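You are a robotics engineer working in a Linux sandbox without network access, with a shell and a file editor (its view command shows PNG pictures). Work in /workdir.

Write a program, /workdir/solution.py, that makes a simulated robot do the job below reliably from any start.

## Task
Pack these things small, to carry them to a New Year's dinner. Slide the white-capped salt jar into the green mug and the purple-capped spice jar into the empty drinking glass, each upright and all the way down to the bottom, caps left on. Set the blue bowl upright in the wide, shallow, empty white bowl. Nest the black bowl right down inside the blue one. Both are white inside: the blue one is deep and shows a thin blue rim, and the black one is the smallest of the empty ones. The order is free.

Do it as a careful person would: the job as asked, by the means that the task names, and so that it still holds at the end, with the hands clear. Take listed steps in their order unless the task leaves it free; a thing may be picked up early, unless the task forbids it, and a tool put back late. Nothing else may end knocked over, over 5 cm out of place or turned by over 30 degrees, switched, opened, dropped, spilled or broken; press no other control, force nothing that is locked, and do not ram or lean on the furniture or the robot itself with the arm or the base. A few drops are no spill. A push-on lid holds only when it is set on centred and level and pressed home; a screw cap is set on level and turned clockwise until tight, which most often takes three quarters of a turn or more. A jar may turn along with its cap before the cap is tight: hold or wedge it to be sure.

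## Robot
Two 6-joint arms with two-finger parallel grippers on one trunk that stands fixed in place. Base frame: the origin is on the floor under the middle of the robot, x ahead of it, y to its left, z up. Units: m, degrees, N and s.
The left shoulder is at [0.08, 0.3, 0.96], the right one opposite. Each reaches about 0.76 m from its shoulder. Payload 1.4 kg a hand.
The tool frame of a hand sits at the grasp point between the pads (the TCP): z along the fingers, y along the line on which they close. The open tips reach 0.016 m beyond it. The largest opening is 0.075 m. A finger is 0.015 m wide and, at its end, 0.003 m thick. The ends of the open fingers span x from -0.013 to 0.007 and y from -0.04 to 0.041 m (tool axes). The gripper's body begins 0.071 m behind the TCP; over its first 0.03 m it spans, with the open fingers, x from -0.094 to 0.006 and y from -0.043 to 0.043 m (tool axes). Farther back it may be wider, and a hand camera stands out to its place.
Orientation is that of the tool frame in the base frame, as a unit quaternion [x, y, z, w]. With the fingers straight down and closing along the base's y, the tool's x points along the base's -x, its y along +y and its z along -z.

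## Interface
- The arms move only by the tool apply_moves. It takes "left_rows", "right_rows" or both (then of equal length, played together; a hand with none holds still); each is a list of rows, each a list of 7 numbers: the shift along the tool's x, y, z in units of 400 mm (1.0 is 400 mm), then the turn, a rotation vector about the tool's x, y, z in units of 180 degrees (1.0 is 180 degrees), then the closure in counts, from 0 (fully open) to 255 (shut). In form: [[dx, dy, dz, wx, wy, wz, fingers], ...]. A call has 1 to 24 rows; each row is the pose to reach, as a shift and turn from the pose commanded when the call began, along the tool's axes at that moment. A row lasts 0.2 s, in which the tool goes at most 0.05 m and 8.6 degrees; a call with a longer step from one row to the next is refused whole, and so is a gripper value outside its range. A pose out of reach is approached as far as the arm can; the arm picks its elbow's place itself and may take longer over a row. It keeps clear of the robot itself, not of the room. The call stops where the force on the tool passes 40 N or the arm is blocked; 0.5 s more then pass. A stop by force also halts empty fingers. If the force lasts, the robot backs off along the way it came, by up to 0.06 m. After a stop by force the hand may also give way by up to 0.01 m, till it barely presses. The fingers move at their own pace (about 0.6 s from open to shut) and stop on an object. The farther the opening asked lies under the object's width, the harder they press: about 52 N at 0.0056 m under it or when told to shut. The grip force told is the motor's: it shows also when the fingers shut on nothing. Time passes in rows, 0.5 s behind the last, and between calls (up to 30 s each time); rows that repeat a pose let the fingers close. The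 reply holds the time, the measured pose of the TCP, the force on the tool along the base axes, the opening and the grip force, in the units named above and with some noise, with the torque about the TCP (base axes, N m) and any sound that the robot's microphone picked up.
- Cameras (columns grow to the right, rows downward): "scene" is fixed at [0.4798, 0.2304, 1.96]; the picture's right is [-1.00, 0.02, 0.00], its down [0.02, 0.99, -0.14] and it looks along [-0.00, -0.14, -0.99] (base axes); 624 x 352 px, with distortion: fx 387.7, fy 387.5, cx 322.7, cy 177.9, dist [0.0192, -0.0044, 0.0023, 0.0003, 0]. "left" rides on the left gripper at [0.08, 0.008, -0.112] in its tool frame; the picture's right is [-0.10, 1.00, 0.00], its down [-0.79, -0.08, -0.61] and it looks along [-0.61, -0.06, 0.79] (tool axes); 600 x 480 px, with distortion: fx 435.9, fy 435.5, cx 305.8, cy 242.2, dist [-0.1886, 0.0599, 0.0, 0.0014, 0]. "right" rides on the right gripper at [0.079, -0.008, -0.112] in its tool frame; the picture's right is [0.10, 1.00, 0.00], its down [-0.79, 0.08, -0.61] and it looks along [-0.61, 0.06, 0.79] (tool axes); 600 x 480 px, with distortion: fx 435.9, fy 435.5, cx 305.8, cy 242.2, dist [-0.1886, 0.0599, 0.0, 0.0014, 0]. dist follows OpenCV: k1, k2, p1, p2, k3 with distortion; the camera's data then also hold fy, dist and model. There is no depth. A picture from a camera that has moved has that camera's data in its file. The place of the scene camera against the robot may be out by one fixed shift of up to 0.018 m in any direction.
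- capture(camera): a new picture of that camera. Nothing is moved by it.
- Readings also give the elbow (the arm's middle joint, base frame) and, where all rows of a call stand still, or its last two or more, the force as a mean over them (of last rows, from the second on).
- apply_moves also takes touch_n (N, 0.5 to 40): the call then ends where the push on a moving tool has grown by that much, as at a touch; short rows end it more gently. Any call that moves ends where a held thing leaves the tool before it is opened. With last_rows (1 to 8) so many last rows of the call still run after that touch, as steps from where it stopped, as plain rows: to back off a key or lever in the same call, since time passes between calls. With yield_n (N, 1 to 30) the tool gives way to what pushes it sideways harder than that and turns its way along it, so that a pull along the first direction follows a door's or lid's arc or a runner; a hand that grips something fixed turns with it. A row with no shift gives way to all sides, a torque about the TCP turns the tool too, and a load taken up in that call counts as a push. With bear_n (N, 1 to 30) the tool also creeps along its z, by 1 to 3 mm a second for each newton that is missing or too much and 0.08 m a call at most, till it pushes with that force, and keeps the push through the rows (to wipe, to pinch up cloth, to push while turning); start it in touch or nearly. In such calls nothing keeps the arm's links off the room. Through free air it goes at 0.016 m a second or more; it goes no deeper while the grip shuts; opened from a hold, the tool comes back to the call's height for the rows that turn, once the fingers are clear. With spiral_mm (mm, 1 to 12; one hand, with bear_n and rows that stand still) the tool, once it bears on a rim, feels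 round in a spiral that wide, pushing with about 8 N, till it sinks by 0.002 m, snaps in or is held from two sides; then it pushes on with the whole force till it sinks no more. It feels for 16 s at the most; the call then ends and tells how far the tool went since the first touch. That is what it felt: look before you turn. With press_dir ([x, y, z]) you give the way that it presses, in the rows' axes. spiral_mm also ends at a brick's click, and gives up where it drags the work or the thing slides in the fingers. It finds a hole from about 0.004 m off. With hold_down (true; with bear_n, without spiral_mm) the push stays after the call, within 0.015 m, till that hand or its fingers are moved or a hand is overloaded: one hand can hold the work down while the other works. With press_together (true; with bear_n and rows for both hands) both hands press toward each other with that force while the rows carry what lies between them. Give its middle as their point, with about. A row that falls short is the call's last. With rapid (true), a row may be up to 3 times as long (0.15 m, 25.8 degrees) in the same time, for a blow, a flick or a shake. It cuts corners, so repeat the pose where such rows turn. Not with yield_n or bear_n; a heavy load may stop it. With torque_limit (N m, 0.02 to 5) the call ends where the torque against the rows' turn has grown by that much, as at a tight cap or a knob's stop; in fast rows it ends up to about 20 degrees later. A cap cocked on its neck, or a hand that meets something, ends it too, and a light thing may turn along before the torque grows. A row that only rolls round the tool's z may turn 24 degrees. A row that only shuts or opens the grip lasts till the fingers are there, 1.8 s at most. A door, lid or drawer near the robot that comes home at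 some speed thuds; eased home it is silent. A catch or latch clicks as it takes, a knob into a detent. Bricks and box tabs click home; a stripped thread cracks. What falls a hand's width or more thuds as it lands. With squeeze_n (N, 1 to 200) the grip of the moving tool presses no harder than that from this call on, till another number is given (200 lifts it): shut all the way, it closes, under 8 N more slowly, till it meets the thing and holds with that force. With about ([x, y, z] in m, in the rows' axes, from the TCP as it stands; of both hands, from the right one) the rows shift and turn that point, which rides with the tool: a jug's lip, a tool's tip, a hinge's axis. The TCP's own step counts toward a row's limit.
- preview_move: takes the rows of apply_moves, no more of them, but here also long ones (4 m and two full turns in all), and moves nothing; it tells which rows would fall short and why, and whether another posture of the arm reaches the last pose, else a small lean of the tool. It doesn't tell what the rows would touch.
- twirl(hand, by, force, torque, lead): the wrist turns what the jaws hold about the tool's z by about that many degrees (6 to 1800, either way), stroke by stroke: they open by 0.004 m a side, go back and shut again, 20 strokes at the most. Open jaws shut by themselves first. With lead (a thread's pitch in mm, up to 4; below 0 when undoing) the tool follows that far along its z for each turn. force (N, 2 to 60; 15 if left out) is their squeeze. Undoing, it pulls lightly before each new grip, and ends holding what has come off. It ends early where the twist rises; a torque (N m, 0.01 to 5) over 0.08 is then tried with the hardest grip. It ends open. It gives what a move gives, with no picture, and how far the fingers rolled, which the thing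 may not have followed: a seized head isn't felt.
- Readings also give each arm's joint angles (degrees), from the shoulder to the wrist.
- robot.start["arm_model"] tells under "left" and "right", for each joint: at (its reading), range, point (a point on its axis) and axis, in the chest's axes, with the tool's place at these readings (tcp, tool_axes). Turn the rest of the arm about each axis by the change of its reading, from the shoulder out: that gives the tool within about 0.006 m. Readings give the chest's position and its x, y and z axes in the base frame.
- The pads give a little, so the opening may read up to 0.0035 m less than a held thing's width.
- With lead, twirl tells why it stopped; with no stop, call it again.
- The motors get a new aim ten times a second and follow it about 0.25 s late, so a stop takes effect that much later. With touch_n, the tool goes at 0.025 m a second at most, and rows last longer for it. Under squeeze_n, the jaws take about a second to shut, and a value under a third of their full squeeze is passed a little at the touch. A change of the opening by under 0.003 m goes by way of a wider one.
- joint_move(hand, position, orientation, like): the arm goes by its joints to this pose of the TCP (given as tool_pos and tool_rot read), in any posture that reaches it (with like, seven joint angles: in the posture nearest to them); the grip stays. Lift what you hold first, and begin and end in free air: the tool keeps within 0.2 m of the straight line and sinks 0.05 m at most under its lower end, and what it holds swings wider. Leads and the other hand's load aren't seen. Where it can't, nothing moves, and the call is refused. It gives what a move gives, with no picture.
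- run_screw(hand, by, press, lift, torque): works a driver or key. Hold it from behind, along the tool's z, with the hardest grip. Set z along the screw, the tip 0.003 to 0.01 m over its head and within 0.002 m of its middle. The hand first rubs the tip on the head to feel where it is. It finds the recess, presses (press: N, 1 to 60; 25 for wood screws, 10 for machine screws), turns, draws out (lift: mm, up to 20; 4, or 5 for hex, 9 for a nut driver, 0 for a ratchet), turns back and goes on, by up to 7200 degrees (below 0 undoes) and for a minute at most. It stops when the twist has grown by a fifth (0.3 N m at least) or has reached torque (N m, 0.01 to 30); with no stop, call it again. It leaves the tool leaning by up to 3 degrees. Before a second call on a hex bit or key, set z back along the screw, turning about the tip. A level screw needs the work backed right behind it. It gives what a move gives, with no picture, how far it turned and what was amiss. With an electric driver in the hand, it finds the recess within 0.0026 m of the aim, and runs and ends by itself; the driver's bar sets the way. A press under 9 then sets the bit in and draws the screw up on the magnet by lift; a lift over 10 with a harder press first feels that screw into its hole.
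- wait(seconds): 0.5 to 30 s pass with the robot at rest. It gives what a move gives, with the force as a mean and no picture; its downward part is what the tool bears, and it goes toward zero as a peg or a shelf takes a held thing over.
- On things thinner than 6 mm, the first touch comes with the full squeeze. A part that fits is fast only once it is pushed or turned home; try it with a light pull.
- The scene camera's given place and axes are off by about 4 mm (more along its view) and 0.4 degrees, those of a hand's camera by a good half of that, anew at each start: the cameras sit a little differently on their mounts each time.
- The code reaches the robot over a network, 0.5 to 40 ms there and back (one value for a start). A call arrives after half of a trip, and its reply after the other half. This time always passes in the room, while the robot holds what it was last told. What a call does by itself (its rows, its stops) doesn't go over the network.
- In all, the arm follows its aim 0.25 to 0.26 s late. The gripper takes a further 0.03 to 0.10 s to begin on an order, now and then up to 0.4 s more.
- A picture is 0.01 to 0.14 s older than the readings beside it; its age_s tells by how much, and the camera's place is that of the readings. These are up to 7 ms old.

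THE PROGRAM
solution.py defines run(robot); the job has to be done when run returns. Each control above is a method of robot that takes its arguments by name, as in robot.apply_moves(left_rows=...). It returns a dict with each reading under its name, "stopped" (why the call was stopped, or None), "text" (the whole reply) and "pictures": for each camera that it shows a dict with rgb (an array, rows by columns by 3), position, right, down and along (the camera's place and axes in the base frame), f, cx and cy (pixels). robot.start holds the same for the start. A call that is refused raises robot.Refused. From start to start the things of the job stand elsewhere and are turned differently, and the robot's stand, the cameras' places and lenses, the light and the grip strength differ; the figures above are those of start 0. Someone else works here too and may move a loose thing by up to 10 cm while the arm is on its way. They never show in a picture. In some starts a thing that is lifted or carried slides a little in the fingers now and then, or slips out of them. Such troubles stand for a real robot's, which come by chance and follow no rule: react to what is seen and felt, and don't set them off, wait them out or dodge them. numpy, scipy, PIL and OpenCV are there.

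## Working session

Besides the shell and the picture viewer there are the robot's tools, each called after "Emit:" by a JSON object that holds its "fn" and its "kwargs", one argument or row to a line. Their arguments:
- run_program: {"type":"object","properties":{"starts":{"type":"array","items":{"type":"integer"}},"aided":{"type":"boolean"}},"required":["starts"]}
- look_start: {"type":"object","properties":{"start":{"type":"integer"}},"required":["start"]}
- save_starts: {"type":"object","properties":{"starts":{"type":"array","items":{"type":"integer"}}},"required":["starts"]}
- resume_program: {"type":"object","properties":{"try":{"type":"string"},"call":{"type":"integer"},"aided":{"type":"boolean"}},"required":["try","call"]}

Start 0 reads:
clock: 0.0
left_tool_pos: [0.3073, 0.3001, 0.8849]
left_tool_rot: [0.0, 1.0, -0.004, 0.003]
left_contact_force: [0.5, 0.7, -0.8]
left_moment: [0.0, 0.01, -0.01]
left_grip_width: 0.075
left_gripper_force: 0.0
left_joint angles: [-0.3, 7.9, 0.0, 118.3, 53.4, 89.6, -0.3]
left_elbow: [0.1158, 0.3002, 1.2221]
right_tool_pos: [0.3064, -0.3002, 0.8847]
right_tool_rot: [0.0, 1.0, 0.003, 0.003]
right_contact_force: [-0.2, -1.2, -0.9]
right_moment: [0.01, 0.02, 0.0]
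right_grip_width: 0.075
right_gripper_force: 0.1
right_joint angles: [-0.2, 7.9, 0.0, 118.4, 53.5, 89.7, -0.2]
right_elbow: [0.1161, -0.2999, 1.2218]
chest position: [0.0001, -0.0, 0.9599]
chest axes: [[1.0, 0.0, 0.0], [0.0, 1.0, 0.0], [0.0, 0.0, 1.0]]
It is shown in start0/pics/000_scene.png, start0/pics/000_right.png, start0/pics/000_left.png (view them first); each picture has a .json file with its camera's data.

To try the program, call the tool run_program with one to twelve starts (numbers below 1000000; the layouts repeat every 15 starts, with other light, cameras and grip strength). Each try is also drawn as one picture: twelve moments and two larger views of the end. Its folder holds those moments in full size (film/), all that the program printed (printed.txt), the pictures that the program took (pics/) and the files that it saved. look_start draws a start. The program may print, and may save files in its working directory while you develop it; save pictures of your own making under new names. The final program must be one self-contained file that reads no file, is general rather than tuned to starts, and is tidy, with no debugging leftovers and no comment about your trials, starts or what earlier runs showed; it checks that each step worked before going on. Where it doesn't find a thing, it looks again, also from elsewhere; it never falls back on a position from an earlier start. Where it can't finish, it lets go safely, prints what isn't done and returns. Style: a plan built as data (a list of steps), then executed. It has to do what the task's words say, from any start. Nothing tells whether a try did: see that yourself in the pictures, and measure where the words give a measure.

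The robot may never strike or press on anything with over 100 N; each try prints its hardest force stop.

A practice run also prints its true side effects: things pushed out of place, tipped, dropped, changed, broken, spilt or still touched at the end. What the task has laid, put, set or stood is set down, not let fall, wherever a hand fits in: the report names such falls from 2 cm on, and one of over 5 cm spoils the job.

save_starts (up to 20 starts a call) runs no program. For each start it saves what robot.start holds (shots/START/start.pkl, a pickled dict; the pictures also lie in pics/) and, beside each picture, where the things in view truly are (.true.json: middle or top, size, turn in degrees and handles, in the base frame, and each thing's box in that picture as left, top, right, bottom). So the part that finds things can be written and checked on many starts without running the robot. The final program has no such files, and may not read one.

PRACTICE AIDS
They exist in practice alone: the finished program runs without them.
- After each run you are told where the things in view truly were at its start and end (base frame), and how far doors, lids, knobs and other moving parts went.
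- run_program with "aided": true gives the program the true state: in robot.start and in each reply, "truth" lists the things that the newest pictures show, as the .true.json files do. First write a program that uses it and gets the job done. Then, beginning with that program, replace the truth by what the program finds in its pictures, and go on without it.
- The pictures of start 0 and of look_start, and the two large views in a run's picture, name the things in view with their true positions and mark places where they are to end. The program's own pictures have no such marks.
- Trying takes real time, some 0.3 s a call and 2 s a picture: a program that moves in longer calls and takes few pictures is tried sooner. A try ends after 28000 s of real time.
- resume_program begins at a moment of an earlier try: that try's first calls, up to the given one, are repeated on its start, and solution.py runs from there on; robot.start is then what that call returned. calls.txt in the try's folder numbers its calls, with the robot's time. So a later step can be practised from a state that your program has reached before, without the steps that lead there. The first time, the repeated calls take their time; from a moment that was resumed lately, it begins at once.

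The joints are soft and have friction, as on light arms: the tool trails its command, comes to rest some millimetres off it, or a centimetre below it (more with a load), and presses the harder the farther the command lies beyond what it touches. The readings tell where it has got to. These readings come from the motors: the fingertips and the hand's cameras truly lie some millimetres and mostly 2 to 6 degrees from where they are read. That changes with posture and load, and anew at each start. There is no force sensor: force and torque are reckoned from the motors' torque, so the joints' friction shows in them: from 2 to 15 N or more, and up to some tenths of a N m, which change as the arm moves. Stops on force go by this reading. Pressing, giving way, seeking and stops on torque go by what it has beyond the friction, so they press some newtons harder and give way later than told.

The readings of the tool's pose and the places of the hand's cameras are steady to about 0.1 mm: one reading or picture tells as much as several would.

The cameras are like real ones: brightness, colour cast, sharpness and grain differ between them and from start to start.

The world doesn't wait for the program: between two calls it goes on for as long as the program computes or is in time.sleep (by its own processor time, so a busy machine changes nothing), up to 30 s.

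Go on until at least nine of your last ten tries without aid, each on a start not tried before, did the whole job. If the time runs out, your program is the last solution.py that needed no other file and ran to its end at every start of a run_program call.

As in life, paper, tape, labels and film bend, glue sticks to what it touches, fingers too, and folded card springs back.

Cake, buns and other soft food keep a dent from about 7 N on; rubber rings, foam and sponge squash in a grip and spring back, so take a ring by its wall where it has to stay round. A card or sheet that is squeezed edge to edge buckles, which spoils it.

```bash
cd /workdir; ls -laR . | head -50; cat start0/pics/*.json; nproc; free -g; python3 -c "import cv2, scipy, numpy; print(cv2.__version__, scipy.__version__, numpy.__version__)"; python3 --version; pip list 2>/dev/null
```

```text
.:
total 16
drwxr-xr-x  4 agent agent 4096 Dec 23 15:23 .
drwxr-xr-x 22 root  root  4096 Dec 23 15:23 ..
drwxr-xr-x  2 agent agent 4096 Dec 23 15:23 pics
drwxr-xr-x  3 agent agent 4096 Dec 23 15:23 start0

./pics:
total 8
drwxr-xr-x 2 agent agent 4096 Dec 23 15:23 .
drwxr-xr-x 4 agent agent 4096 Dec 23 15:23 ..

./start0:
total 12
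drwxr-xr-x 3 agent agent 4096 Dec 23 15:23 .
drwxr-xr-x 4 agent agent 4096 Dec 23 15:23 ..
drwxr-xr-x 2 agent agent 4096 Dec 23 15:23 pics

./start0/pics:
total 976
drwxr-xr-x 2 agent agent   4096 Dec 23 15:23 .
drwxr-xr-x 3 agent agent   4096 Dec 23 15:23 ..
-rw-r--r-- 1 agent agent    271 Jan  1  1970 000_left.json
-rw-r--r-- 1 agent agent 291327 Jan  1  1970 000_left.png
-rw-r--r-- 1 agent agent    273 Jan  1  1970 000_right.json
-rw-r--r-- 1 agent agent 334266 Jan  1  1970 000_right.png
-rw-r--r-- 1 agent agent    274 Jan  1  1970 000_scene.json
-rw-r--r-- 1 agent agent 345281 Jan  1  1970 000_scene.png
{"position": [0.2269, 0.3094, 0.996], "right": [0.097, 0.9952, -0.006], "down": [0.7829, -0.0726, 0.618], "along": [0.6146, -0.0647, -0.7862], "f": 435.9, "cx": 305.8, "cy": 242.2, "fy": 435.5, "dist": [-0.1886, 0.0599, 0.0, 0.0014, 0], "model": "radial", "age_s": 0.047}{"position": [0.2265, -0.3094, 0.997], "right": [-0.0972, 0.9953, 0.0054], "down": [0.7847, 0.0733, 0.6156], "along": [0.6122, 0.0641, -0.7881], "f": 435.9, "cx": 305.8, "cy": 242.2, "fy": 435.5, "dist": [-0.1886, 0.0599, 0.0, 0.0014, 0], "model": "radial", "age_s": 0.024}{"position": [0.4798, 0.2304, 1.96], "right": [-0.9999, 0.0156, 0.0], "down": [0.0154, 0.9897, -0.1425], "along": [-0.0022, -0.1425, -0.9898], "f": 387.7, "cx": 322.7, "cy": 177.9, "fy": 387.5, "dist": [0.0192, -0.0044, 0.0023, 0.0003, 0], "model": "radial", "age_s": 0.076}2
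               total        used        free      shared  buff/cache   available
Mem:               3           0           3           0           0           3
Swap:              0           0           0
4.12.0 1.16.1 2.3.5
Python 3.13.15
```

View /workdir/start0/pics/000_scene.png

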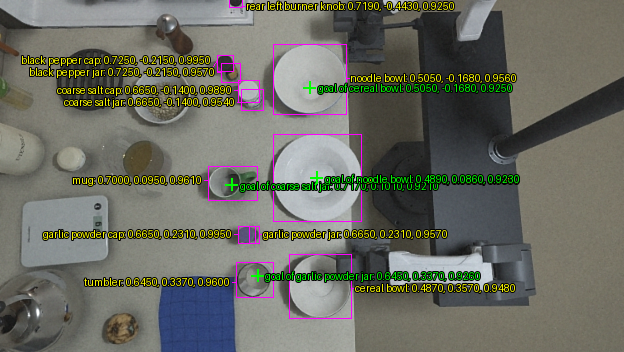

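View /workdir/start0/pics/000_left.png

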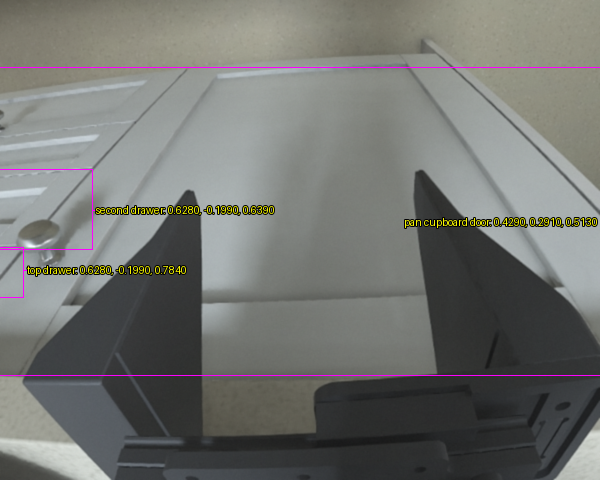

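View /workdir/start0/pics/000_right.png

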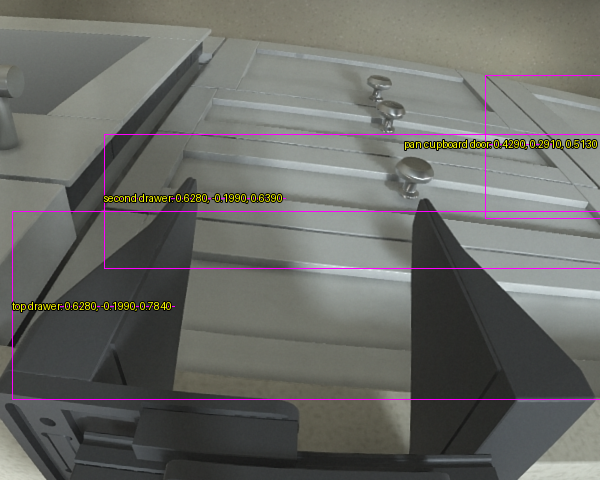

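Emit:
{"fn": "save_starts", "kwargs": {
  "starts": [0,1,2,3,4,5,6,7,8,9,10,11,12,13,14,15,16,17,18,19]
}}

```text
shots/0: start.pkl, pics/000_scene.true.json, pics/000_right.true.json, pics/000_left.true.json
shots/1: start.pkl, pics/000_scene.true.json, pics/000_right.true.json, pics/000_left.true.json
shots/2: start.pkl, pics/000_scene.true.json, pics/000_right.true.json, pics/000_left.true.json
shots/3: start.pkl, pics/000_scene.true.json, pics/000_right.true.json, pics/000_left.true.json
shots/4: start.pkl, pics/000_scene.true.json, pics/000_right.true.json, pics/000_left.true.json
shots/5: start.pkl, pics/000_scene.true.json, pics/000_right.true.json, pics/000_left.true.json
shots/6: start.pkl, pics/000_scene.true.json, pics/000_right.true.json, pics/000_left.true.json
shots/7: start.pkl, pics/000_scene.true.json, pics/000_right.true.json, pics/000_left.true.json
shots/8: start.pkl, pics/000_scene.true.json, pics/000_right.true.json, pics/000_left.true.json
shots/9: start.pkl, pics/000_scene.true.json, pics/000_right.true.json, pics/000_left.true.json
shots/10: start.pkl, pics/000_scene.true.json, pics/000_right.true.json, pics/000_left.true.json
shots/11: start.pkl, pics/000_scene.true.json, pics/000_right.true.json, pics/000_left.true.json
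shots/12: start.pkl, pics/000_scene.true.json, pics/000_right.true.json, pics/000_left.true.json
shots/13: start.pkl, pics/000_scene.true.json, pics/000_right.true.json, pics/000_left.true.json
shots/14: start.pkl, pics/000_scene.true.json, pics/000_right.true.json, pics/000_left.true.json
shots/15: start.pkl, pics/000_scene.true.json, pics/000_right.true.json, pics/000_left.true.json
shots/16: start.pkl, pics/000_scene.true.json, pics/000_right.true.json, pics/000_left.true.json
shots/17: start.pkl, pics/000_scene.true.json, pics/000_right.true.json, pics/000_left.true.json
shots/18: start.pkl, pics/000_scene.true.json, pics/000_right.true.json, pics/000_left.true.json
shots/19: start.pkl, pics/000_scene.true.json, pics/000_right.true.json, pics/000_left.true.json
```

```bash
cd /workdir; ls -R shots/0; cat shots/0/pics/000_scene.true.json; echo; python3 -c "
import pickle
d=pickle.load(open('shots/0/start.pkl','rb'))
for k,v in d.items():
    if k=='pictures':
        for c,p in v.items(): print(c,{a:(b if a!='rgb' else b.shape) for a,b in p.items()})
    else: print(k,':',v)
"
```

```text
shots/0:
pics
start.pkl

shots/0/pics:
000_left.json
000_left.png
000_left.true.json
000_right.json
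000_right.png
000_right.true.json
000_scene.json
000_scene.png
000_scene.true.json
{"time_s": 0.0, "things": [{"name": "coarse salt jar", "centre": [0.665, -0.14, 0.954], "size": [0.054, 0.054, 0.08], "yaw": -90.0, "tilt": 0, "foot_top_z": [0.914, 0.994], "box": [241, 89, 263, 110]}, {"name": "mug", "centre": [0.7, 0.095, 0.961], "size": [0.116, 0.078, 0.095], "yaw": -161.0, "tilt": 0, "foot_top_z": [0.914, 1.009], "handles": [[0.649, 0.078, 0.969]], "box": [208, 166, 257, 200]}, {"name": "garlic powder jar", "centre": [0.665, 0.231, 0.957], "size": [0.04, 0.04, 0.086], "yaw": -162.0, "tilt": 0, "foot_top_z": [0.914, 1.0], "box": [249, 226, 259, 243]}, {"name": "tumbler", "centre": [0.645, 0.337, 0.96], "size": [0.08, 0.078, 0.092], "yaw": -78.0, "tilt": 0, "foot_top_z": [0.914, 1.006], "box": [236, 262, 273, 297]}, {"name": "noodle bowl", "centre": [0.505, -0.168, 0.956], "size": [0.19, 0.187, 0.085], "yaw": -72.0, "tilt": 0, "foot_top_z": [0.914, 0.999], "box": [273, 44, 346, 114]}, {"name": "pasta bowl", "centre": [0.489, 0.086, 0.936], "size": [0.23, 0.226, 0.045], "yaw": -180.0, "tilt": 0, "foot_top_z": [0.914, 0.959], "box": [273, 134, 361, 221]}, {"name": "cereal bowl", "centre": [0.487, 0.357, 0.948], "size": [0.15, 0.148, 0.068], "yaw": -95.0, "tilt": 0, "foot_top_z": [0.914, 0.982], "box": [289, 254, 351, 318]}, {"name": "top drawer", "centre": [0.628, -0.199, 0.784], "handles": [[0.396, -0.199, 0.801]], "moves": "slides", "axis": [-1.0, 0.0, 0.0], "now": 0.0, "shut_open": [0.0, 0.475]}, {"name": "garlic powder cap", "centre": [0.665, 0.231, 0.995], "size": [0.039, 0.039, 0.016], "yaw": -162.0, "tilt": 0, "foot_top_z": [0.987, 1.003], "box": [238, 226, 255, 243]}, {"name": "pan cupboard door", "centre": [0.429, 0.291, 0.513], "handles": [[0.396, 0.088, 0.752]],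 "moves": "turns", "axis": [0.0, 0.0, -1.0], "pivot": [0.42, 0.528, 0.512], "now": 0.0, "shut_open": [0.0, 108.0]}, {"name": "coarse salt cap", "centre": [0.665, -0.14, 0.989], "size": [0.053, 0.053, 0.016], "yaw": -90.0, "tilt": 0, "foot_top_z": [0.981, 0.997], "box": [238, 80, 259, 102]}, {"name": "second drawer", "centre": [0.628, -0.199, 0.639], "handles": [[0.396, -0.199, 0.656]], "moves": "slides", "axis": [-1.0, 0.0, 0.0], "now": 0.0, "shut_open": [0.0, 0.475]}, {"name": "black pepper jar", "centre": [0.725, -0.215, 0.957], "size": [0.04, 0.04, 0.086], "yaw": -70.0, "tilt": 0, "foot_top_z": [0.914, 1.0], "box": [221, 63, 240, 82]}, {"name": "rear left burner knob", "centre": [0.719, -0.443, 0.925], "handles": [[0.719, -0.443, 0.934]], "moves": "turns", "axis": [0.0, 0.0, 1.0], "pivot": [0.719, -0.443, 0.916], "now": 0.0, "shut_open": [0.0, 150.0], "box": [229, -3, 242, 7]}, {"name": "black pepper cap", "centre": [0.725, -0.215, 0.995], "size": [0.039, 0.039, 0.016], "yaw": -70.0, "tilt": 0, "foot_top_z": [0.987, 1.003], "box": [217, 55, 233, 71]}]}
stopped : None
text : clock: 0.0
left_tool_pos: [0.3073, 0.3001, 0.8849]
left_tool_rot: [0.0, 1.0, -0.004, 0.003]
left_contact_force: [0.5, 0.7, -0.8]
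left_moment: [0.0, 0.01, -0.01]
left_grip_width: 0.075
left_gripper_force: 0.0
left_joint angles: [-0.3, 7.9, 0.0, 118.3, 53.4, 89.6, -0.3]
left_elbow: [0.1158, 0.3002, 1.2221]
right_tool_pos: [0.3064, -0.3002, 0.8847]
right_tool_rot: [0.0, 1.0, 0.003, 0.003]
right_contact_force: [-0.2, -1.2, -0.9]
right_moment: [0.01, 0.02, 0.0]
right_grip_width: 0.075
right_gripper_force: 0.1
right_joint angles: [-0.2, 7.9, 0.0, 118.4, 53.5, 89.7, -0.2]
right_elbow: [0.1161, -0.2999, 1.2218]
chest position: [0.0001, -0.0, 0.9599]
chest axes: [[1.0, 0.0, 0.0], [0.0, 1.0, 0.0], [0.0, 0.0, 1.0]]
clock : 0.0
left_tool_pos : [0.3073, 0.3001, 0.8849]
left_tool_rot : [0.0, 1.0, -0.004, 0.003]
left_contact_force : [0.5, 0.7, -0.8]
left_moment : [0.0, 0.01, -0.01]
left_grip_width : 0.075
left_gripper_force : 0.0
left_joint angles : [-0.3, 7.9, 0.0, 118.3, 53.4, 89.6, -0.3]
left_elbow : [0.1158, 0.3002, 1.2221]
right_tool_pos : [0.3064, -0.3002, 0.8847]
right_tool_rot : [0.0, 1.0, 0.003, 0.003]
right_contact_force : [-0.2, -1.2, -0.9]
right_moment : [0.01, 0.02, 0.0]
right_grip_width : 0.075
right_gripper_force : 0.1
right_joint angles : [-0.2, 7.9, 0.0, 118.4, 53.5, 89.7, -0.2]
right_elbow : [0.1161, -0.2999, 1.2218]
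chest position : [0.0001, -0.0, 0.9599]
chest axes : [[1.0, 0.0, 0.0], [0.0, 1.0, 0.0], [0.0, 0.0, 1.0]]
scene {'position': array([0.4798, 0.2304, 1.96  ]), 'right': array([-0.9999,  0.0156,  0.    ]), 'down': array([ 0.0154,  0.9897, -0.1425]), 'along': array([-0.0022, -0.1425, -0.9898]), 'f': 387.7, 'cx': 322.7, 'cy': 177.9, 'fy': 387.5, 'dist': array([ 0.0192, -0.0044,  0.0023,  0.0003,  0.    ]), 'model': 'radial', 'age_s': 0.076, 'rgb': (352, 624, 3)}
right {'position': array([ 0.2265, -0.3094,  0.997 ]), 'right': array([-0.0972,  0.9953,  0.0054]), 'down': array([0.7847, 0.0733, 0.6156]), 'along': array([ 0.6122,  0.0641, -0.7881]), 'f': 435.9, 'cx': 305.8, 'cy': 242.2, 'fy': 435.5, 'dist': array([-0.1886,  0.0599,  0.    ,  0.0014,  0.    ]), 'model': 'radial', 'age_s': 0.024, 'rgb': (480, 600, 3)}
left {'position': array([0.2269, 0.3094, 0.996 ]), 'right': array([ 0.097 ,  0.9952, -0.006 ]), 'down': array([ 0.7829, -0.0726,  0.618 ]), 'along': array([ 0.6146, -0.0647, -0.7862]), 'f': 435.9, 'cx': 305.8, 'cy': 242.2, 'fy': 435.5, 'dist': array([-0.1886,  0.0599,  0.    ,  0.0014,  0.    ]), 'model': 'radial', 'age_s': 0.047, 'rgb': (480, 600, 3)}
arm_model : {'left': {'at': [-0.26, 7.86, 0.0, 118.28, 53.43, 89.61, -0.26], 'range': [[-148.0, 173.0], [-88.0, 118.0], [0.0, 0.0], [2.0, 175.0], [-88.0, 88.0], [2.0, 178.0], [-118.0, 118.0]], 'point': [[0.06, 0.3, -0.0409], [0.08, 0.3001, 0.0], [0.08, 0.3001, 0.0], [0.1161, 0.3002, 0.2615], [0.3493, 0.3013, 0.1655], [0.3894, 0.3015, 0.0918], [0.3502, 0.3011, 0.0562]], 'axis': [[0.0, 0.0, -1.0], [-0.0046, 1.0, 0.0], [0.0, 0.0, 0.0], [-0.0046, 1.0, 0.0], [-0.0046, 1.0, 0.0], [1.0, 0.0046, 0.0075], [-0.0076, 0.0068, 0.9999]], 'slides': [False, False, False, False, False, False, False], 'tcp': [0.3072, 0.3002, -0.0751], 'tool_axes':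 [[-1.0, -0.0001, -0.0076], [0.0, 1.0, -0.0068], [0.0076, -0.0068, -0.9999]]}, 'right': {'at': [-0.24, 7.85, 0.0, 118.36, 53.52, 89.69, -0.21], 'range': [[-148.0, 173.0], [-88.0, 118.0], [0.0, 0.0], [2.0, 175.0], [-88.0, 88.0], [2.0, 178.0], [-118.0, 118.0]], 'point': [[0.06, -0.3, -0.0409], [0.08, -0.3001, 0.0], [0.08, -0.3001, 0.0], [0.1161, -0.3002, 0.2615], [0.3492, -0.3012, 0.1652], [0.389, -0.3014, 0.0914], [0.3497, -0.301, 0.0559]], 'axis': [[0.0, 0.0, 1.0], [0.0042, 1.0, 0.0], [0.0, 0.0, 0.0], [0.0042, 1.0, 0.0], [0.0042, 1.0, 0.0], [-1.0, 0.0042, -0.0046], [0.0046, 0.0053, -1.0]], 'slides': [False, False, False, False, False, False, False], 'tcp': [0.3063, -0.3003, -0.0753], 'tool_axes': [[-1.0, 0.0006, -0.0046], [0.0006, 1.0, 0.0053], [0.0046, 0.0053, -1.0]]}}
```

```bash
cd /workdir; python3 -c "
import pickle, json, numpy as np, cv2
for s in range(20):
    d=pickle.load(open(f'shots/{s}/start.pkl','rb'))
    t=json.load(open(f'shots/{s}/pics/000_scene.true.json'))
    p=d['pictures']['scene']
    print(s, 'cam',p['position'],p['along'],p['right'],p['f'],p['rgb'].shape,'L',d['left_tool_pos'],'R',d['right_tool_pos'],d['chest position'])
    for th in t['things']:
        if 'size' in th and 'cap' not in th['name']: print('    ',th['name'],th['centre'],th['size'],th['yaw'],th['foot_top_z'],th.get('handles',''))
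"
mkdir -p view; python3 -c "
import pickle, numpy as np, cv2
for g in range(5):
    ims=[]
    for s in range(4*g,4*g+4):
        d=pickle.load(open(f'/workdir/shots/{s}/start.pkl','rb'))
        im=cv2.resize(d['pictures']['scene']['rgb'][:,:,::-1],None,fx=1.5,fy=1.5,interpolation=cv2.INTER_CUBIC)
        cv2.putText(im,str(s),(850,40),0,1,(0,0,255),2)
        ims.append(im)
    cv2.imwrite(f'/workdir/view/g{g}.png',np.vstack([np.hstack(ims[:2]),np.hstack(ims[2:])]))
"
```

```text
0 cam [0.4798 0.2304 1.96  ] [-0.0022 -0.1425 -0.9898] [-0.9999  0.0156  0.    ] 387.7 (352, 624, 3) L [0.3073, 0.3001, 0.8849] R [0.3064, -0.3002, 0.8847] [0.0001, -0.0, 0.9599]
     coarse salt jar [0.665, -0.14, 0.954] [0.054, 0.054, 0.08] -90.0 [0.914, 0.994] 
     mug [0.7, 0.095, 0.961] [0.116, 0.078, 0.095] -161.0 [0.914, 1.009] [[0.649, 0.078, 0.969]]
     garlic powder jar [0.665, 0.231, 0.957] [0.04, 0.04, 0.086] -162.0 [0.914, 1.0] 
     tumbler [0.645, 0.337, 0.96] [0.08, 0.078, 0.092] -78.0 [0.914, 1.006] 
     noodle bowl [0.505, -0.168, 0.956] [0.19, 0.187, 0.085] -72.0 [0.914, 0.999] 
     pasta bowl [0.489, 0.086, 0.936] [0.23, 0.226, 0.045] -180.0 [0.914, 0.959] 
     cereal bowl [0.487, 0.357, 0.948] [0.15, 0.148, 0.068] -95.0 [0.914, 0.982] 
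     black pepper jar [0.725, -0.215, 0.957] [0.04, 0.04, 0.086] -70.0 [0.914, 1.0] 
1 cam [0.4535 0.1455 2.04  ] [ 0.0536  0.0781 -0.9955] [ 0.8243 -0.5662  0.    ] 340.9 (352, 624, 3) L [0.3062, 0.2977, 0.885] R [0.3057, -0.3001, 0.8844] [-0.0, 0.0001, 0.9601]
     coarse salt jar [0.665, -0.09, 0.954] [0.054, 0.054, 0.08] -90.0 [0.914, 0.994] 
     mug [0.733, 0.039, 0.961] [0.116, 0.078, 0.095] 47.0 [0.914, 1.009] [[0.77, 0.078, 0.969]]
     garlic powder jar [0.703, 0.242, 0.957] [0.04, 0.04, 0.086] 118.0 [0.914, 1.0] 
     tumbler [0.659, 0.507, 0.96] [0.08, 0.078, 0.092] -89.0 [0.914, 1.006] 
     noodle bowl [0.495, -0.076, 0.956] [0.19, 0.187, 0.085] -84.0 [0.914, 0.999] 
     pasta bowl [0.507, 0.168, 0.936] [0.23, 0.226, 0.045] 85.0 [0.914, 0.959] 
     cereal bowl [0.5, 0.472, 0.948] [0.15, 0.148, 0.068] -140.0 [0.914, 0.982] 
     black pepper jar [0.725, -0.165, 0.957] [0.04, 0.04, 0.086] -70.0 [0.914, 1.0] 
2 cam [ 0.4617 -0.2914  1.956 ] [ 0.0162  0.2685 -0.9631] [ 0.9982 -0.0602  0.    ] 295.7 (352, 624, 3) L [0.3065, 0.3004, 0.8849] R [0.3062, -0.2986, 0.8844] [-0.0, -0.0001, 0.9599]
     coarse salt jar [0.665, -0.29, 0.954] [0.054, 0.054, 0.08] -90.0 [0.914, 0.994] 
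     mug [0.714, -0.156, 0.961] [0.116, 0.078, 0.095] -159.0 [0.914, 1.009] [[0.664, -0.176, 0.969]]
     garlic powder jar [0.704, 0.131, 0.957] [0.04, 0.04, 0.086] -4.0 [0.914, 1.0] 
     tumbler [0.635, 0.268, 0.96] [0.08, 0.078, 0.092] -2.0 [0.914, 1.006] 
     noodle bowl [0.52, -0.37, 0.956] [0.19, 0.187, 0.085] 89.0 [0.914, 0.999] 
     pasta bowl [0.497, -0.101, 0.936] [0.23, 0.226, 0.045] -84.0 [0.914, 0.959] 
     cereal bowl [0.469, 0.215, 0.948] [0.15, 0.148, 0.068] 168.0 [0.914, 0.982] 
     black pepper jar [0.725, -0.365, 0.957] [0.04, 0.04, 0.086] -70.0 [0.914, 1.0] 
3 cam [ 0.4715 -0.3017  1.9369] [ 0.0168  0.3346 -0.9422] [ 0.9987 -0.0501  0.    ] 310.4 (352, 624, 3) L [0.3066, 0.2997, 0.8851] R [0.2929, -0.3779, 0.8844] [0.0001, 0.0, 0.96]
     coarse salt jar [0.665, -0.19, 0.954] [0.054, 0.054, 0.08] -90.0 [0.914, 0.994] 
     mug [0.73, -0.005, 0.961] [0.116, 0.078, 0.095] -76.0 [0.914, 1.009] [[0.743, -0.057, 0.969]]
     garlic powder jar [0.679, 0.193, 0.957] [0.04, 0.04, 0.086] -59.0 [0.914, 1.0] 
     tumbler [0.641, 0.331, 0.96] [0.08, 0.078, 0.092] -35.0 [0.914, 1.006] 
     noodle bowl [0.473, -0.288, 0.956] [0.19, 0.187, 0.085] 177.0 [0.914, 0.999] 
     pasta bowl [0.506, 0.062, 0.936] [0.23, 0.226, 0.045] 99.0 [0.914, 0.959] 
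     cereal bowl [0.493, 0.305, 0.948] [0.15, 0.148, 0.068] -178.0 [0.914, 0.982] 
4 cam [0.6424 0.1186 1.9992] [-0.1435 -0.026  -0.9893] [-0.1784  0.984   0.    ] 477.3 (352, 624, 3) L [0.3069, 0.3006, 0.8854] R [0.3073, -0.3026, 0.8847] [-0.0001, 0.0001, 0.9598]
     coarse salt jar [0.665, -0.19, 0.954] [0.054, 0.054, 0.08] -90.0 [0.914, 0.994] 
     mug [0.74, -0.025, 0.961] [0.116, 0.078, 0.095] 20.0 [0.914, 1.009] [[0.79, -0.006, 0.969]]
     garlic powder jar [0.696, 0.172, 0.957] [0.04, 0.04, 0.086] -131.0 [0.914, 1.0] 
     tumbler [0.653, 0.272, 0.96] [0.08, 0.078, 0.092] -8.0 [0.914, 1.006] 
     noodle bowl [0.503, -0.21, 0.956] [0.19, 0.187, 0.085] 89.0 [0.914, 0.999] 
     pasta bowl [0.504, 0.05, 0.936] [0.23, 0.226, 0.045] -85.0 [0.914, 0.959] 
     cereal bowl [0.494, 0.395, 0.948] [0.15, 0.148, 0.068] 61.0 [0.914, 0.982] 
     black pepper jar [0.725, -0.265, 0.957] [0.04, 0.04, 0.086] -70.0 [0.914, 1.0] 
     teaspoon [0.545, -0.641, 0.921] [0.14, 0.029, 0.014] -90.0 [0.914, 0.928] [[0.545, -0.622, 0.921]]
5 cam [0.4056 0.2099 1.9771] [ 0.1027 -0.0249 -0.9944] [-0.2357 -0.9718  0.    ] 392.0 (352, 624, 3) L [0.3072, 0.3028, 0.8859] R [0.308, -0.3001, 0.8847] [-0.0001, 0.0, 0.9599]
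     coarse salt jar [0.665, -0.09, 0.954] [0.054, 0.054, 0.08] -90.0 [0.914, 0.994] 
     mug [0.745, 0.132, 0.961] [0.116, 0.078, 0.095] 98.0 [0.914, 1.009] [[0.737, 0.185, 0.969]]
     garlic powder jar [0.706, 0.238, 0.957] [0.04, 0.04, 0.086] -74.0 [0.914, 1.0] 
     tumbler [0.643, 0.428, 0.96] [0.08, 0.078, 0.092] 0.0 [0.914, 1.006] 
     noodle bowl [0.496, -0.132, 0.956] [0.19, 0.187, 0.085] 122.0 [0.914, 0.999] 
     pasta bowl [0.53, 0.16, 0.936] [0.23, 0.226, 0.045] -90.0 [0.914, 0.959] 
     cereal bowl [0.493, 0.378, 0.948] [0.15, 0.148, 0.068] -6.0 [0.914, 0.982] 
     teaspoon [0.545, -0.541, 0.921] [0.14, 0.029, 0.014] -90.0 [0.914, 0.928] [[0.545, -0.522, 0.921]]
     rice glass [0.54, -0.65, 0.96] [0.08, 0.078, 0.092] -90.0 [0.914, 1.006] 
     black pepper jar [0.725, -0.165, 0.957] [0.04, 0.04, 0.086] -70.0 [0.914, 1.0] 
6 cam [0.4267 0.2555 1.9941] [ 0.0667 -0.1067 -0.9921] [-0.8478 -0.5303  0.    ] 342.0 (352, 624, 3) L [0.3084, 0.3006, 0.8851] R [0.3053, -0.3002, 0.8844] [0.0002, 0.0001, 0.96]
     coarse salt jar [0.665, -0.09, 0.954] [0.054, 0.054, 0.08] -90.0 [0.914, 0.994] 
     mug [0.724, 0.025, 0.961] [0.116, 0.078, 0.095] 7.0 [0.914, 1.009] [[0.777, 0.031, 0.969]]
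     garlic powder jar [0.708, 0.246, 0.957] [0.04, 0.04, 0.086] -89.0 [0.914, 1.0] 
     tumbler [0.635, 0.395, 0.96] [0.08, 0.078, 0.092] -104.0 [0.914, 1.006] 
     noodle bowl [0.505, -0.159, 0.956] [0.19, 0.187, 0.085] 80.0 [0.914, 0.999] 
     pasta bowl [0.491, 0.187, 0.936] [0.23, 0.226, 0.045] 92.0 [0.914, 0.959] 
     cereal bowl [0.469, 0.425, 0.948] [0.15, 0.148, 0.068] 70.0 [0.914, 0.982] 
     teaspoon [0.545, -0.541, 0.921] [0.14, 0.029, 0.014] -90.0 [0.914, 0.928] [[0.545, -0.522, 0.921]]
     black pepper jar [0.725, -0.165, 0.957] [0.04, 0.04, 0.086] -70.0 [0.914, 1.0] 
7 cam [0.4135 0.2875 2.02  ] [ 0.0511 -0.1117 -0.9924] [-0.9093 -0.4162  0.    ] 369.4 (352, 624, 3) L [0.2941, 0.3783, 0.8845] R [0.2939, -0.3763, 0.8845] [-0.0002, -0.0, 0.9599]
     coarse salt jar [0.615, -0.09, 0.954] [0.054, 0.054, 0.08] -90.0 [0.914, 0.994] 
     mug [0.687, 0.036, 0.961] [0.116, 0.078, 0.095] 136.0 [0.914, 1.009] [[0.649, 0.073, 0.969]]
     garlic powder jar [0.657, 0.209, 0.957] [0.04, 0.04, 0.086] -126.0 [0.914, 1.0] 
     tumbler [0.6, 0.41, 0.96] [0.08, 0.078, 0.092] -90.0 [0.914, 1.006] 
     noodle bowl [0.458, -0.129, 0.956] [0.19, 0.187, 0.085] -173.0 [0.914, 0.999] 
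     pasta bowl [0.48, 0.16, 0.936] [0.23, 0.226, 0.045] -90.0 [0.914, 0.959] 
     cereal bowl [0.45, 0.464, 0.948] [0.15, 0.148, 0.068] 175.0 [0.914, 0.982] 
     black pepper jar [0.675, -0.165, 0.957] [0.04, 0.04, 0.086] -70.0 [0.914, 1.0] 
8 cam [0.4004 0.119  1.9725] [ 0.0867 -0.0153 -0.9961] [-0.1742 -0.9847  0.    ] 366.7 (352, 624, 3) L [0.3059, 0.2996, 0.8853] R [0.3061, -0.2986, 0.8845] [0.0002, -0.0001, 0.9601]
     coarse salt jar [0.665, -0.19, 0.954] [0.054, 0.054, 0.08] -90.0 [0.914, 0.994] 
     mug [0.747, 0.005, 0.961] [0.116, 0.078, 0.095] -85.0 [0.914, 1.009] [[0.751, -0.048, 0.969]]
     garlic powder jar [0.694, 0.152, 0.957] [0.04, 0.04, 0.086] 136.0 [0.914, 1.0] 
     tumbler [0.653, 0.353, 0.96] [0.08, 0.078, 0.092] -9.0 [0.914, 1.006] 
     noodle bowl [0.472, -0.196, 0.956] [0.19, 0.187, 0.085] -2.0 [0.914, 0.999] 
     pasta bowl [0.519, 0.042, 0.936] [0.23, 0.226, 0.045] 93.0 [0.914, 0.959] 
     cereal bowl [0.496, 0.359, 0.948] [0.15, 0.148, 0.068] 96.0 [0.914, 0.982] 
     black pepper jar [0.725, -0.265, 0.957] [0.04, 0.04, 0.086] -70.0 [0.914, 1.0] 
     teaspoon [0.545, -0.641, 0.921] [0.14, 0.029, 0.014] -90.0 [0.914, 0.928] [[0.545, -0.622, 0.921]]
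9 cam [ 0.419  -0.304   1.9071] [ 0.0592  0.3401 -0.9385] [ 0.9852 -0.1716  0.    ] 303.6 (352, 624, 3) L [0.3065, 0.2999, 0.8788] R [0.3068, -0.3003, 0.8849] [-0.0001, -0.0001, 0.96]
     coarse salt jar [0.665, -0.29, 0.954] [0.054, 0.054, 0.08] -90.0 [0.914, 0.994] 
     mug [0.731, -0.075, 0.961] [0.116, 0.078, 0.095] 101.0 [0.914, 1.009] [[0.721, -0.023, 0.969]]
     garlic powder jar [0.682, 0.127, 0.957] [0.04, 0.04, 0.086] -19.0 [0.914, 1.0] 
     tumbler [0.65, 0.284, 0.96] [0.08, 0.078, 0.092] -8.0 [0.914, 1.006] 
     noodle bowl [0.52, -0.319, 0.956] [0.19, 0.187, 0.085] -179.0 [0.914, 0.999] 
     pasta bowl [0.53, -0.04, 0.936] [0.23, 0.226, 0.045] -90.0 [0.914, 0.959] 
     cereal bowl [0.464, 0.219, 0.948] [0.15, 0.148, 0.068] 10.0 [0.914, 0.982] 
     black pepper jar [0.725, -0.365, 0.957] [0.04, 0.04, 0.086] -70.0 [0.914, 1.0] 
10 cam [ 0.4096 -0.3293  1.9519] [ 0.0605  0.318  -0.9462] [ 0.9824 -0.187   0.    ] 288.2 (352, 624, 3) L [0.3068, 0.2989, 0.8848] R [0.3071, -0.3002, 0.8844] [0.0001, -0.0002, 0.9599]
     coarse salt jar [0.665, -0.29, 0.954] [0.054, 0.054, 0.08] -90.0 [0.914, 0.994] 
     mug [0.733, -0.082, 0.961] [0.116, 0.078, 0.095] -140.0 [0.914, 1.009] [[0.692, -0.117, 0.969]]
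     garlic powder jar [0.682, 0.142, 0.957] [0.04, 0.04, 0.086] 171.0 [0.914, 1.0] 
     tumbler [0.631, 0.275, 0.96] [0.08, 0.078, 0.092] -4.0 [0.914, 1.006] 
     noodle bowl [0.501, -0.382, 0.956] [0.19, 0.187, 0.085] -83.0 [0.914, 0.999] 
     pasta bowl [0.502, -0.07, 0.936] [0.23, 0.226, 0.045] -82.0 [0.914, 0.959] 
     cereal bowl [0.48, 0.21, 0.948] [0.15, 0.148, 0.068] 109.0 [0.914, 0.982] 
     black pepper jar [0.725, -0.365, 0.957] [0.04, 0.04, 0.086] -70.0 [0.914, 1.0] 
11 cam [0.5429 0.2076 2.0383] [-0.0552 -0.0248 -0.9982] [-0.4095  0.9123  0.    ] 477.3 (352, 624, 3) L [0.2953, 0.3783, 0.8861] R [0.3032, -0.3008, 0.8846] [-0.0001, -0.0, 0.96]
     coarse salt jar [0.665, -0.09, 0.954] [0.054, 0.054, 0.08] -90.0 [0.914, 0.994] 
     mug [0.749, 0.073, 0.961] [0.116, 0.078, 0.095] -11.0 [0.914, 1.009] [[0.801, 0.063, 0.969]]
     garlic powder jar [0.708, 0.196, 0.957] [0.04, 0.04, 0.086] 11.0 [0.914, 1.0] 
     tumbler [0.642, 0.41, 0.96] [0.08, 0.078, 0.092] -70.0 [0.914, 1.006] 
     noodle bowl [0.523, -0.084, 0.956] [0.19, 0.187, 0.085] -95.0 [0.914, 0.999] 
     pasta bowl [0.488, 0.196, 0.936] [0.23, 0.226, 0.045] 87.0 [0.914, 0.959] 
     cereal bowl [0.479, 0.479, 0.948] [0.15, 0.148, 0.068] -67.0 [0.914, 0.982] 
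     teaspoon [0.545, -0.541, 0.921] [0.14, 0.029, 0.014] -90.0 [0.914, 0.928] [[0.545, -0.522, 0.921]]
     rice glass [0.54, -0.65, 0.96] [0.08, 0.078, 0.092] -90.0 [0.914, 1.006] 
     black pepper jar [0.725, -0.165, 0.957] [0.04, 0.04, 0.086] -70.0 [0.914, 1.0] 
12 cam [ 0.3928 -0.2938  1.9383] [ 0.0769  0.2908 -0.9537] [ 0.9668 -0.2555  0.    ] 347.1 (352, 624, 3) L [0.3061, 0.302, 0.8852] R [0.3065, -0.3001, 0.8845] [0.0001, 0.0001, 0.96]
     coarse salt jar [0.665, -0.29, 0.954] [0.054, 0.054, 0.08] -90.0 [0.914, 0.994] 
     mug [0.734, -0.062, 0.961] [0.116, 0.078, 0.095] -144.0 [0.914, 1.009] [[0.691, -0.094, 0.969]]
     garlic powder jar [0.688, 0.072, 0.957] [0.04, 0.04, 0.086] 67.0 [0.914, 1.0] 
     tumbler [0.632, 0.199, 0.96] [0.08, 0.078, 0.092] 101.0 [0.914, 1.006] 
     noodle bowl [0.499, -0.318, 0.956] [0.19, 0.187, 0.085] 12.0 [0.914, 0.999] 
     pasta bowl [0.505, -0.065, 0.936] [0.23, 0.226, 0.045] 8.0 [0.914, 0.959] 
     cereal bowl [0.478, 0.209, 0.948] [0.15, 0.148, 0.068] -88.0 [0.914, 0.982] 
     black pepper jar [0.725, -0.365, 0.957] [0.04, 0.04, 0.086] -70.0 [0.914, 1.0] 
13 cam [0.611  0.3266 1.9138] [-0.1603 -0.271  -0.9491] [-0.8607  0.5092  0.    ] 428.0 (352, 624, 3) L [0.3049, 0.2997, 0.8838] R [0.3056, -0.298, 0.8844] [-0.0001, -0.0, 0.9601]
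     coarse salt jar [0.665, -0.19, 0.954] [0.054, 0.054, 0.08] -90.0 [0.914, 0.994] 
     mug [0.746, -0.08, 0.961] [0.116, 0.078, 0.095] 79.0 [0.914, 1.009] [[0.757, -0.028, 0.969]]
     garlic powder jar [0.704, 0.123, 0.957] [0.04, 0.04, 0.086] 81.0 [0.914, 1.0] 
     tumbler [0.647, 0.286, 0.96] [0.08, 0.078, 0.092] 163.0 [0.914, 1.006] 
     noodle bowl [0.487, -0.228, 0.956] [0.19, 0.187, 0.085] 82.0 [0.914, 0.999] 
     pasta bowl [0.53, 0.06, 0.936] [0.23, 0.226, 0.045] -90.0 [0.914, 0.959] 
     cereal bowl [0.491, 0.342, 0.948] [0.15, 0.148, 0.068] 105.0 [0.914, 0.982] 
     black pepper jar [0.725, -0.265, 0.957] [0.04, 0.04, 0.086] -70.0 [0.914, 1.0] 
     teaspoon [0.545, -0.641, 0.921] [0.14, 0.029, 0.014] -90.0 [0.914, 0.928] [[0.545, -0.622, 0.921]]
14 cam [ 0.493  -0.168   1.9601] [ 0.0481  0.2497 -0.9671] [ 0.9819 -0.1892  0.    ] 318.2 (352, 624, 3) L [0.306, 0.2995, 0.8853] R [0.3063, -0.3002, 0.8845] [-0.0001, -0.0, 0.9601]
     coarse salt jar [0.715, -0.24, 0.954] [0.054, 0.054, 0.08] -90.0 [0.914, 0.994] 
     mug [0.779, -0.088, 0.961] [0.116, 0.078, 0.095] 159.0 [0.914, 1.009] [[0.729, -0.069, 0.969]]
     garlic powder jar [0.758, 0.042, 0.957] [0.04, 0.04, 0.086] 146.0 [0.914, 1.0] 
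     tumbler [0.685, 0.19, 0.96] [0.08, 0.078, 0.092] -153.0 [0.914, 1.006] 
     noodle bowl [0.541, -0.241, 0.956] [0.19, 0.187, 0.085] 76.0 [0.914, 0.999] 
     pasta bowl [0.58, 0.01, 0.936] [0.23, 0.226, 0.045] -90.0 [0.914, 0.959] 
     cereal bowl [0.536, 0.362, 0.948] [0.15, 0.148, 0.068] -73.0 [0.914, 0.982] 
15 cam [0.615  0.2931 1.9386] [-0.1664 -0.1856 -0.9684] [-0.7447  0.6675  0.    ] 419.2 (352, 624, 3) L [0.3073, 0.2993, 0.8849] R [0.3062, -0.299, 0.8844] [-0.0001, 0.0001, 0.9601]
     coarse salt jar [0.665, -0.14, 0.954] [0.054, 0.054, 0.08] -90.0 [0.914, 0.994] 
     mug [0.7, 0.095, 0.961] [0.116, 0.078, 0.095] -161.0 [0.914, 1.009] [[0.649, 0.078, 0.969]]
     garlic powder jar [0.665, 0.231, 0.957] [0.04, 0.04, 0.086] -162.0 [0.914, 1.0] 
     tumbler [0.645, 0.337, 0.96] [0.08, 0.078, 0.092] -78.0 [0.914, 1.006] 
     noodle bowl [0.505, -0.168, 0.956] [0.19, 0.187, 0.085] -72.0 [0.914, 0.999] 
     pasta bowl [0.489, 0.086, 0.936] [0.23, 0.226, 0.045] -180.0 [0.914, 0.959] 
     cereal bowl [0.487, 0.357, 0.948] [0.15, 0.148, 0.068] -95.0 [0.914, 0.982] 
     teaspoon [0.545, -0.591, 0.921] [0.14, 0.029, 0.014] -90.0 [0.914, 0.928] [[0.545, -0.572, 0.921]]
     black pepper jar [0.725, -0.215, 0.957] [0.04, 0.04, 0.086] -70.0 [0.914, 1.0] 
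16 cam [ 0.4598 -0.0509  2.0217] [ 0.0517  0.2571 -0.965 ] [ 0.9804 -0.197   0.    ] 341.7 (352, 624, 3) L [0.305, 0.298, 0.8845] R [0.3058, -0.3004, 0.8844] [0.0, 0.0001, 0.9598]
     coarse salt jar [0.665, -0.09, 0.954] [0.054, 0.054, 0.08] -90.0 [0.914, 0.994] 
     mug [0.733, 0.039, 0.961] [0.116, 0.078, 0.095] 47.0 [0.914, 1.009] [[0.77, 0.078, 0.969]]
     garlic powder jar [0.703, 0.242, 0.957] [0.04, 0.04, 0.086] 118.0 [0.914, 1.0] 
     tumbler [0.659, 0.507, 0.96] [0.08, 0.078, 0.092] -89.0 [0.914, 1.006] 
     noodle bowl [0.495, -0.076, 0.956] [0.19, 0.187, 0.085] -84.0 [0.914, 0.999] 
     pasta bowl [0.507, 0.168, 0.936] [0.23, 0.226, 0.045] 85.0 [0.914, 0.959] 
     cereal bowl [0.5, 0.472, 0.948] [0.15, 0.148, 0.068] -140.0 [0.914, 0.982] 
     black pepper jar [0.725, -0.165, 0.957] [0.04, 0.04, 0.086] -70.0 [0.914, 1.0] 
17 cam [ 0.387  -0.2292  1.9598] [ 0.089   0.2483 -0.9646] [ 0.9413 -0.3375  0.    ] 316.3 (352, 624, 3) L [0.3067, 0.2978, 0.8852] R [0.3062, -0.3007, 0.8845] [-0.0, 0.0001, 0.9601]
     coarse salt jar [0.665, -0.29, 0.954] [0.054, 0.054, 0.08] -90.0 [0.914, 0.994] 
     mug [0.714, -0.156, 0.961] [0.116, 0.078, 0.095] -159.0 [0.914, 1.009] [[0.664, -0.176, 0.969]]
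     garlic powder jar [0.704, 0.131, 0.957] [0.04, 0.04, 0.086] -4.0 [0.914, 1.0] 
     tumbler [0.635, 0.268, 0.96] [0.08, 0.078, 0.092] -2.0 [0.914, 1.006] 
     noodle bowl [0.52, -0.37, 0.956] [0.19, 0.187, 0.085] 89.0 [0.914, 0.999] 
     pasta bowl [0.497, -0.101, 0.936] [0.23, 0.226, 0.045] -84.0 [0.914, 0.959] 
     cereal bowl [0.469, 0.215, 0.948] [0.15, 0.148, 0.068] 168.0 [0.914, 0.982] 
     black pepper jar [0.725, -0.365, 0.957] [0.04, 0.04, 0.086] -70.0 [0.914, 1.0] 
18 cam [ 0.4656 -0.3261  1.9275] [ 0.0242  0.3586 -0.9332] [ 0.9977 -0.0672  0.    ] 311.8 (352, 624, 3) L [0.3062, 0.2981, 0.8849] R [0.2926, -0.3774, 0.8845] [-0.0001, -0.0001, 0.9599]
     coarse salt jar [0.665, -0.19, 0.954] [0.054, 0.054, 0.08] -90.0 [0.914, 0.994] 
     mug [0.73, -0.005, 0.961] [0.116, 0.078, 0.095] -76.0 [0.914, 1.009] [[0.743, -0.057, 0.969]]
     garlic powder jar [0.679, 0.193, 0.957] [0.04, 0.04, 0.086] -59.0 [0.914, 1.0] 
     tumbler [0.641, 0.331, 0.96] [0.08, 0.078, 0.092] -35.0 [0.914, 1.006] 
     noodle bowl [0.473, -0.288, 0.956] [0.19, 0.187, 0.085] 177.0 [0.914, 0.999] 
     pasta bowl [0.506, 0.062, 0.936] [0.23, 0.226, 0.045] 99.0 [0.914, 0.959] 
     cereal bowl [0.493, 0.305, 0.948] [0.15, 0.148, 0.068] -178.0 [0.914, 0.982] 
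19 cam [0.7181 0.5264 2.2616] [-0.1976 -0.3223 -0.9258] [-0.8525  0.5228  0.    ] 477.3 (352, 624, 3) L [0.3062, 0.3002, 0.885] R [0.3073, -0.2982, 0.8845] [0.0001, 0.0, 0.9602]
     coarse salt jar [0.665, -0.19, 0.954] [0.054, 0.054, 0.08] -90.0 [0.914, 0.994] 
     mug [0.74, -0.025, 0.961] [0.116, 0.078, 0.095] 20.0 [0.914, 1.009] [[0.79, -0.006, 0.969]]
     garlic powder jar [0.696, 0.172, 0.957] [0.04, 0.04, 0.086] -131.0 [0.914, 1.0] 
     tumbler [0.653, 0.272, 0.96] [0.08, 0.078, 0.092] -8.0 [0.914, 1.006] 
     noodle bowl [0.503, -0.21, 0.956] [0.19, 0.187, 0.085] 89.0 [0.914, 0.999] 
     pasta bowl [0.504, 0.05, 0.936] [0.23, 0.226, 0.045] -85.0 [0.914, 0.959] 
     cereal bowl [0.494, 0.395, 0.948] [0.15, 0.148, 0.068] 61.0 [0.914, 0.982] 
     black pepper jar [0.725, -0.265, 0.957] [0.04, 0.04, 0.086] -70.0 [0.914, 1.0] 
     teaspoon [0.545, -0.641, 0.921] [0.14, 0.029, 0.014] -90.0 [0.914, 0.928] [[0.545, -0.622, 0.921]]
```

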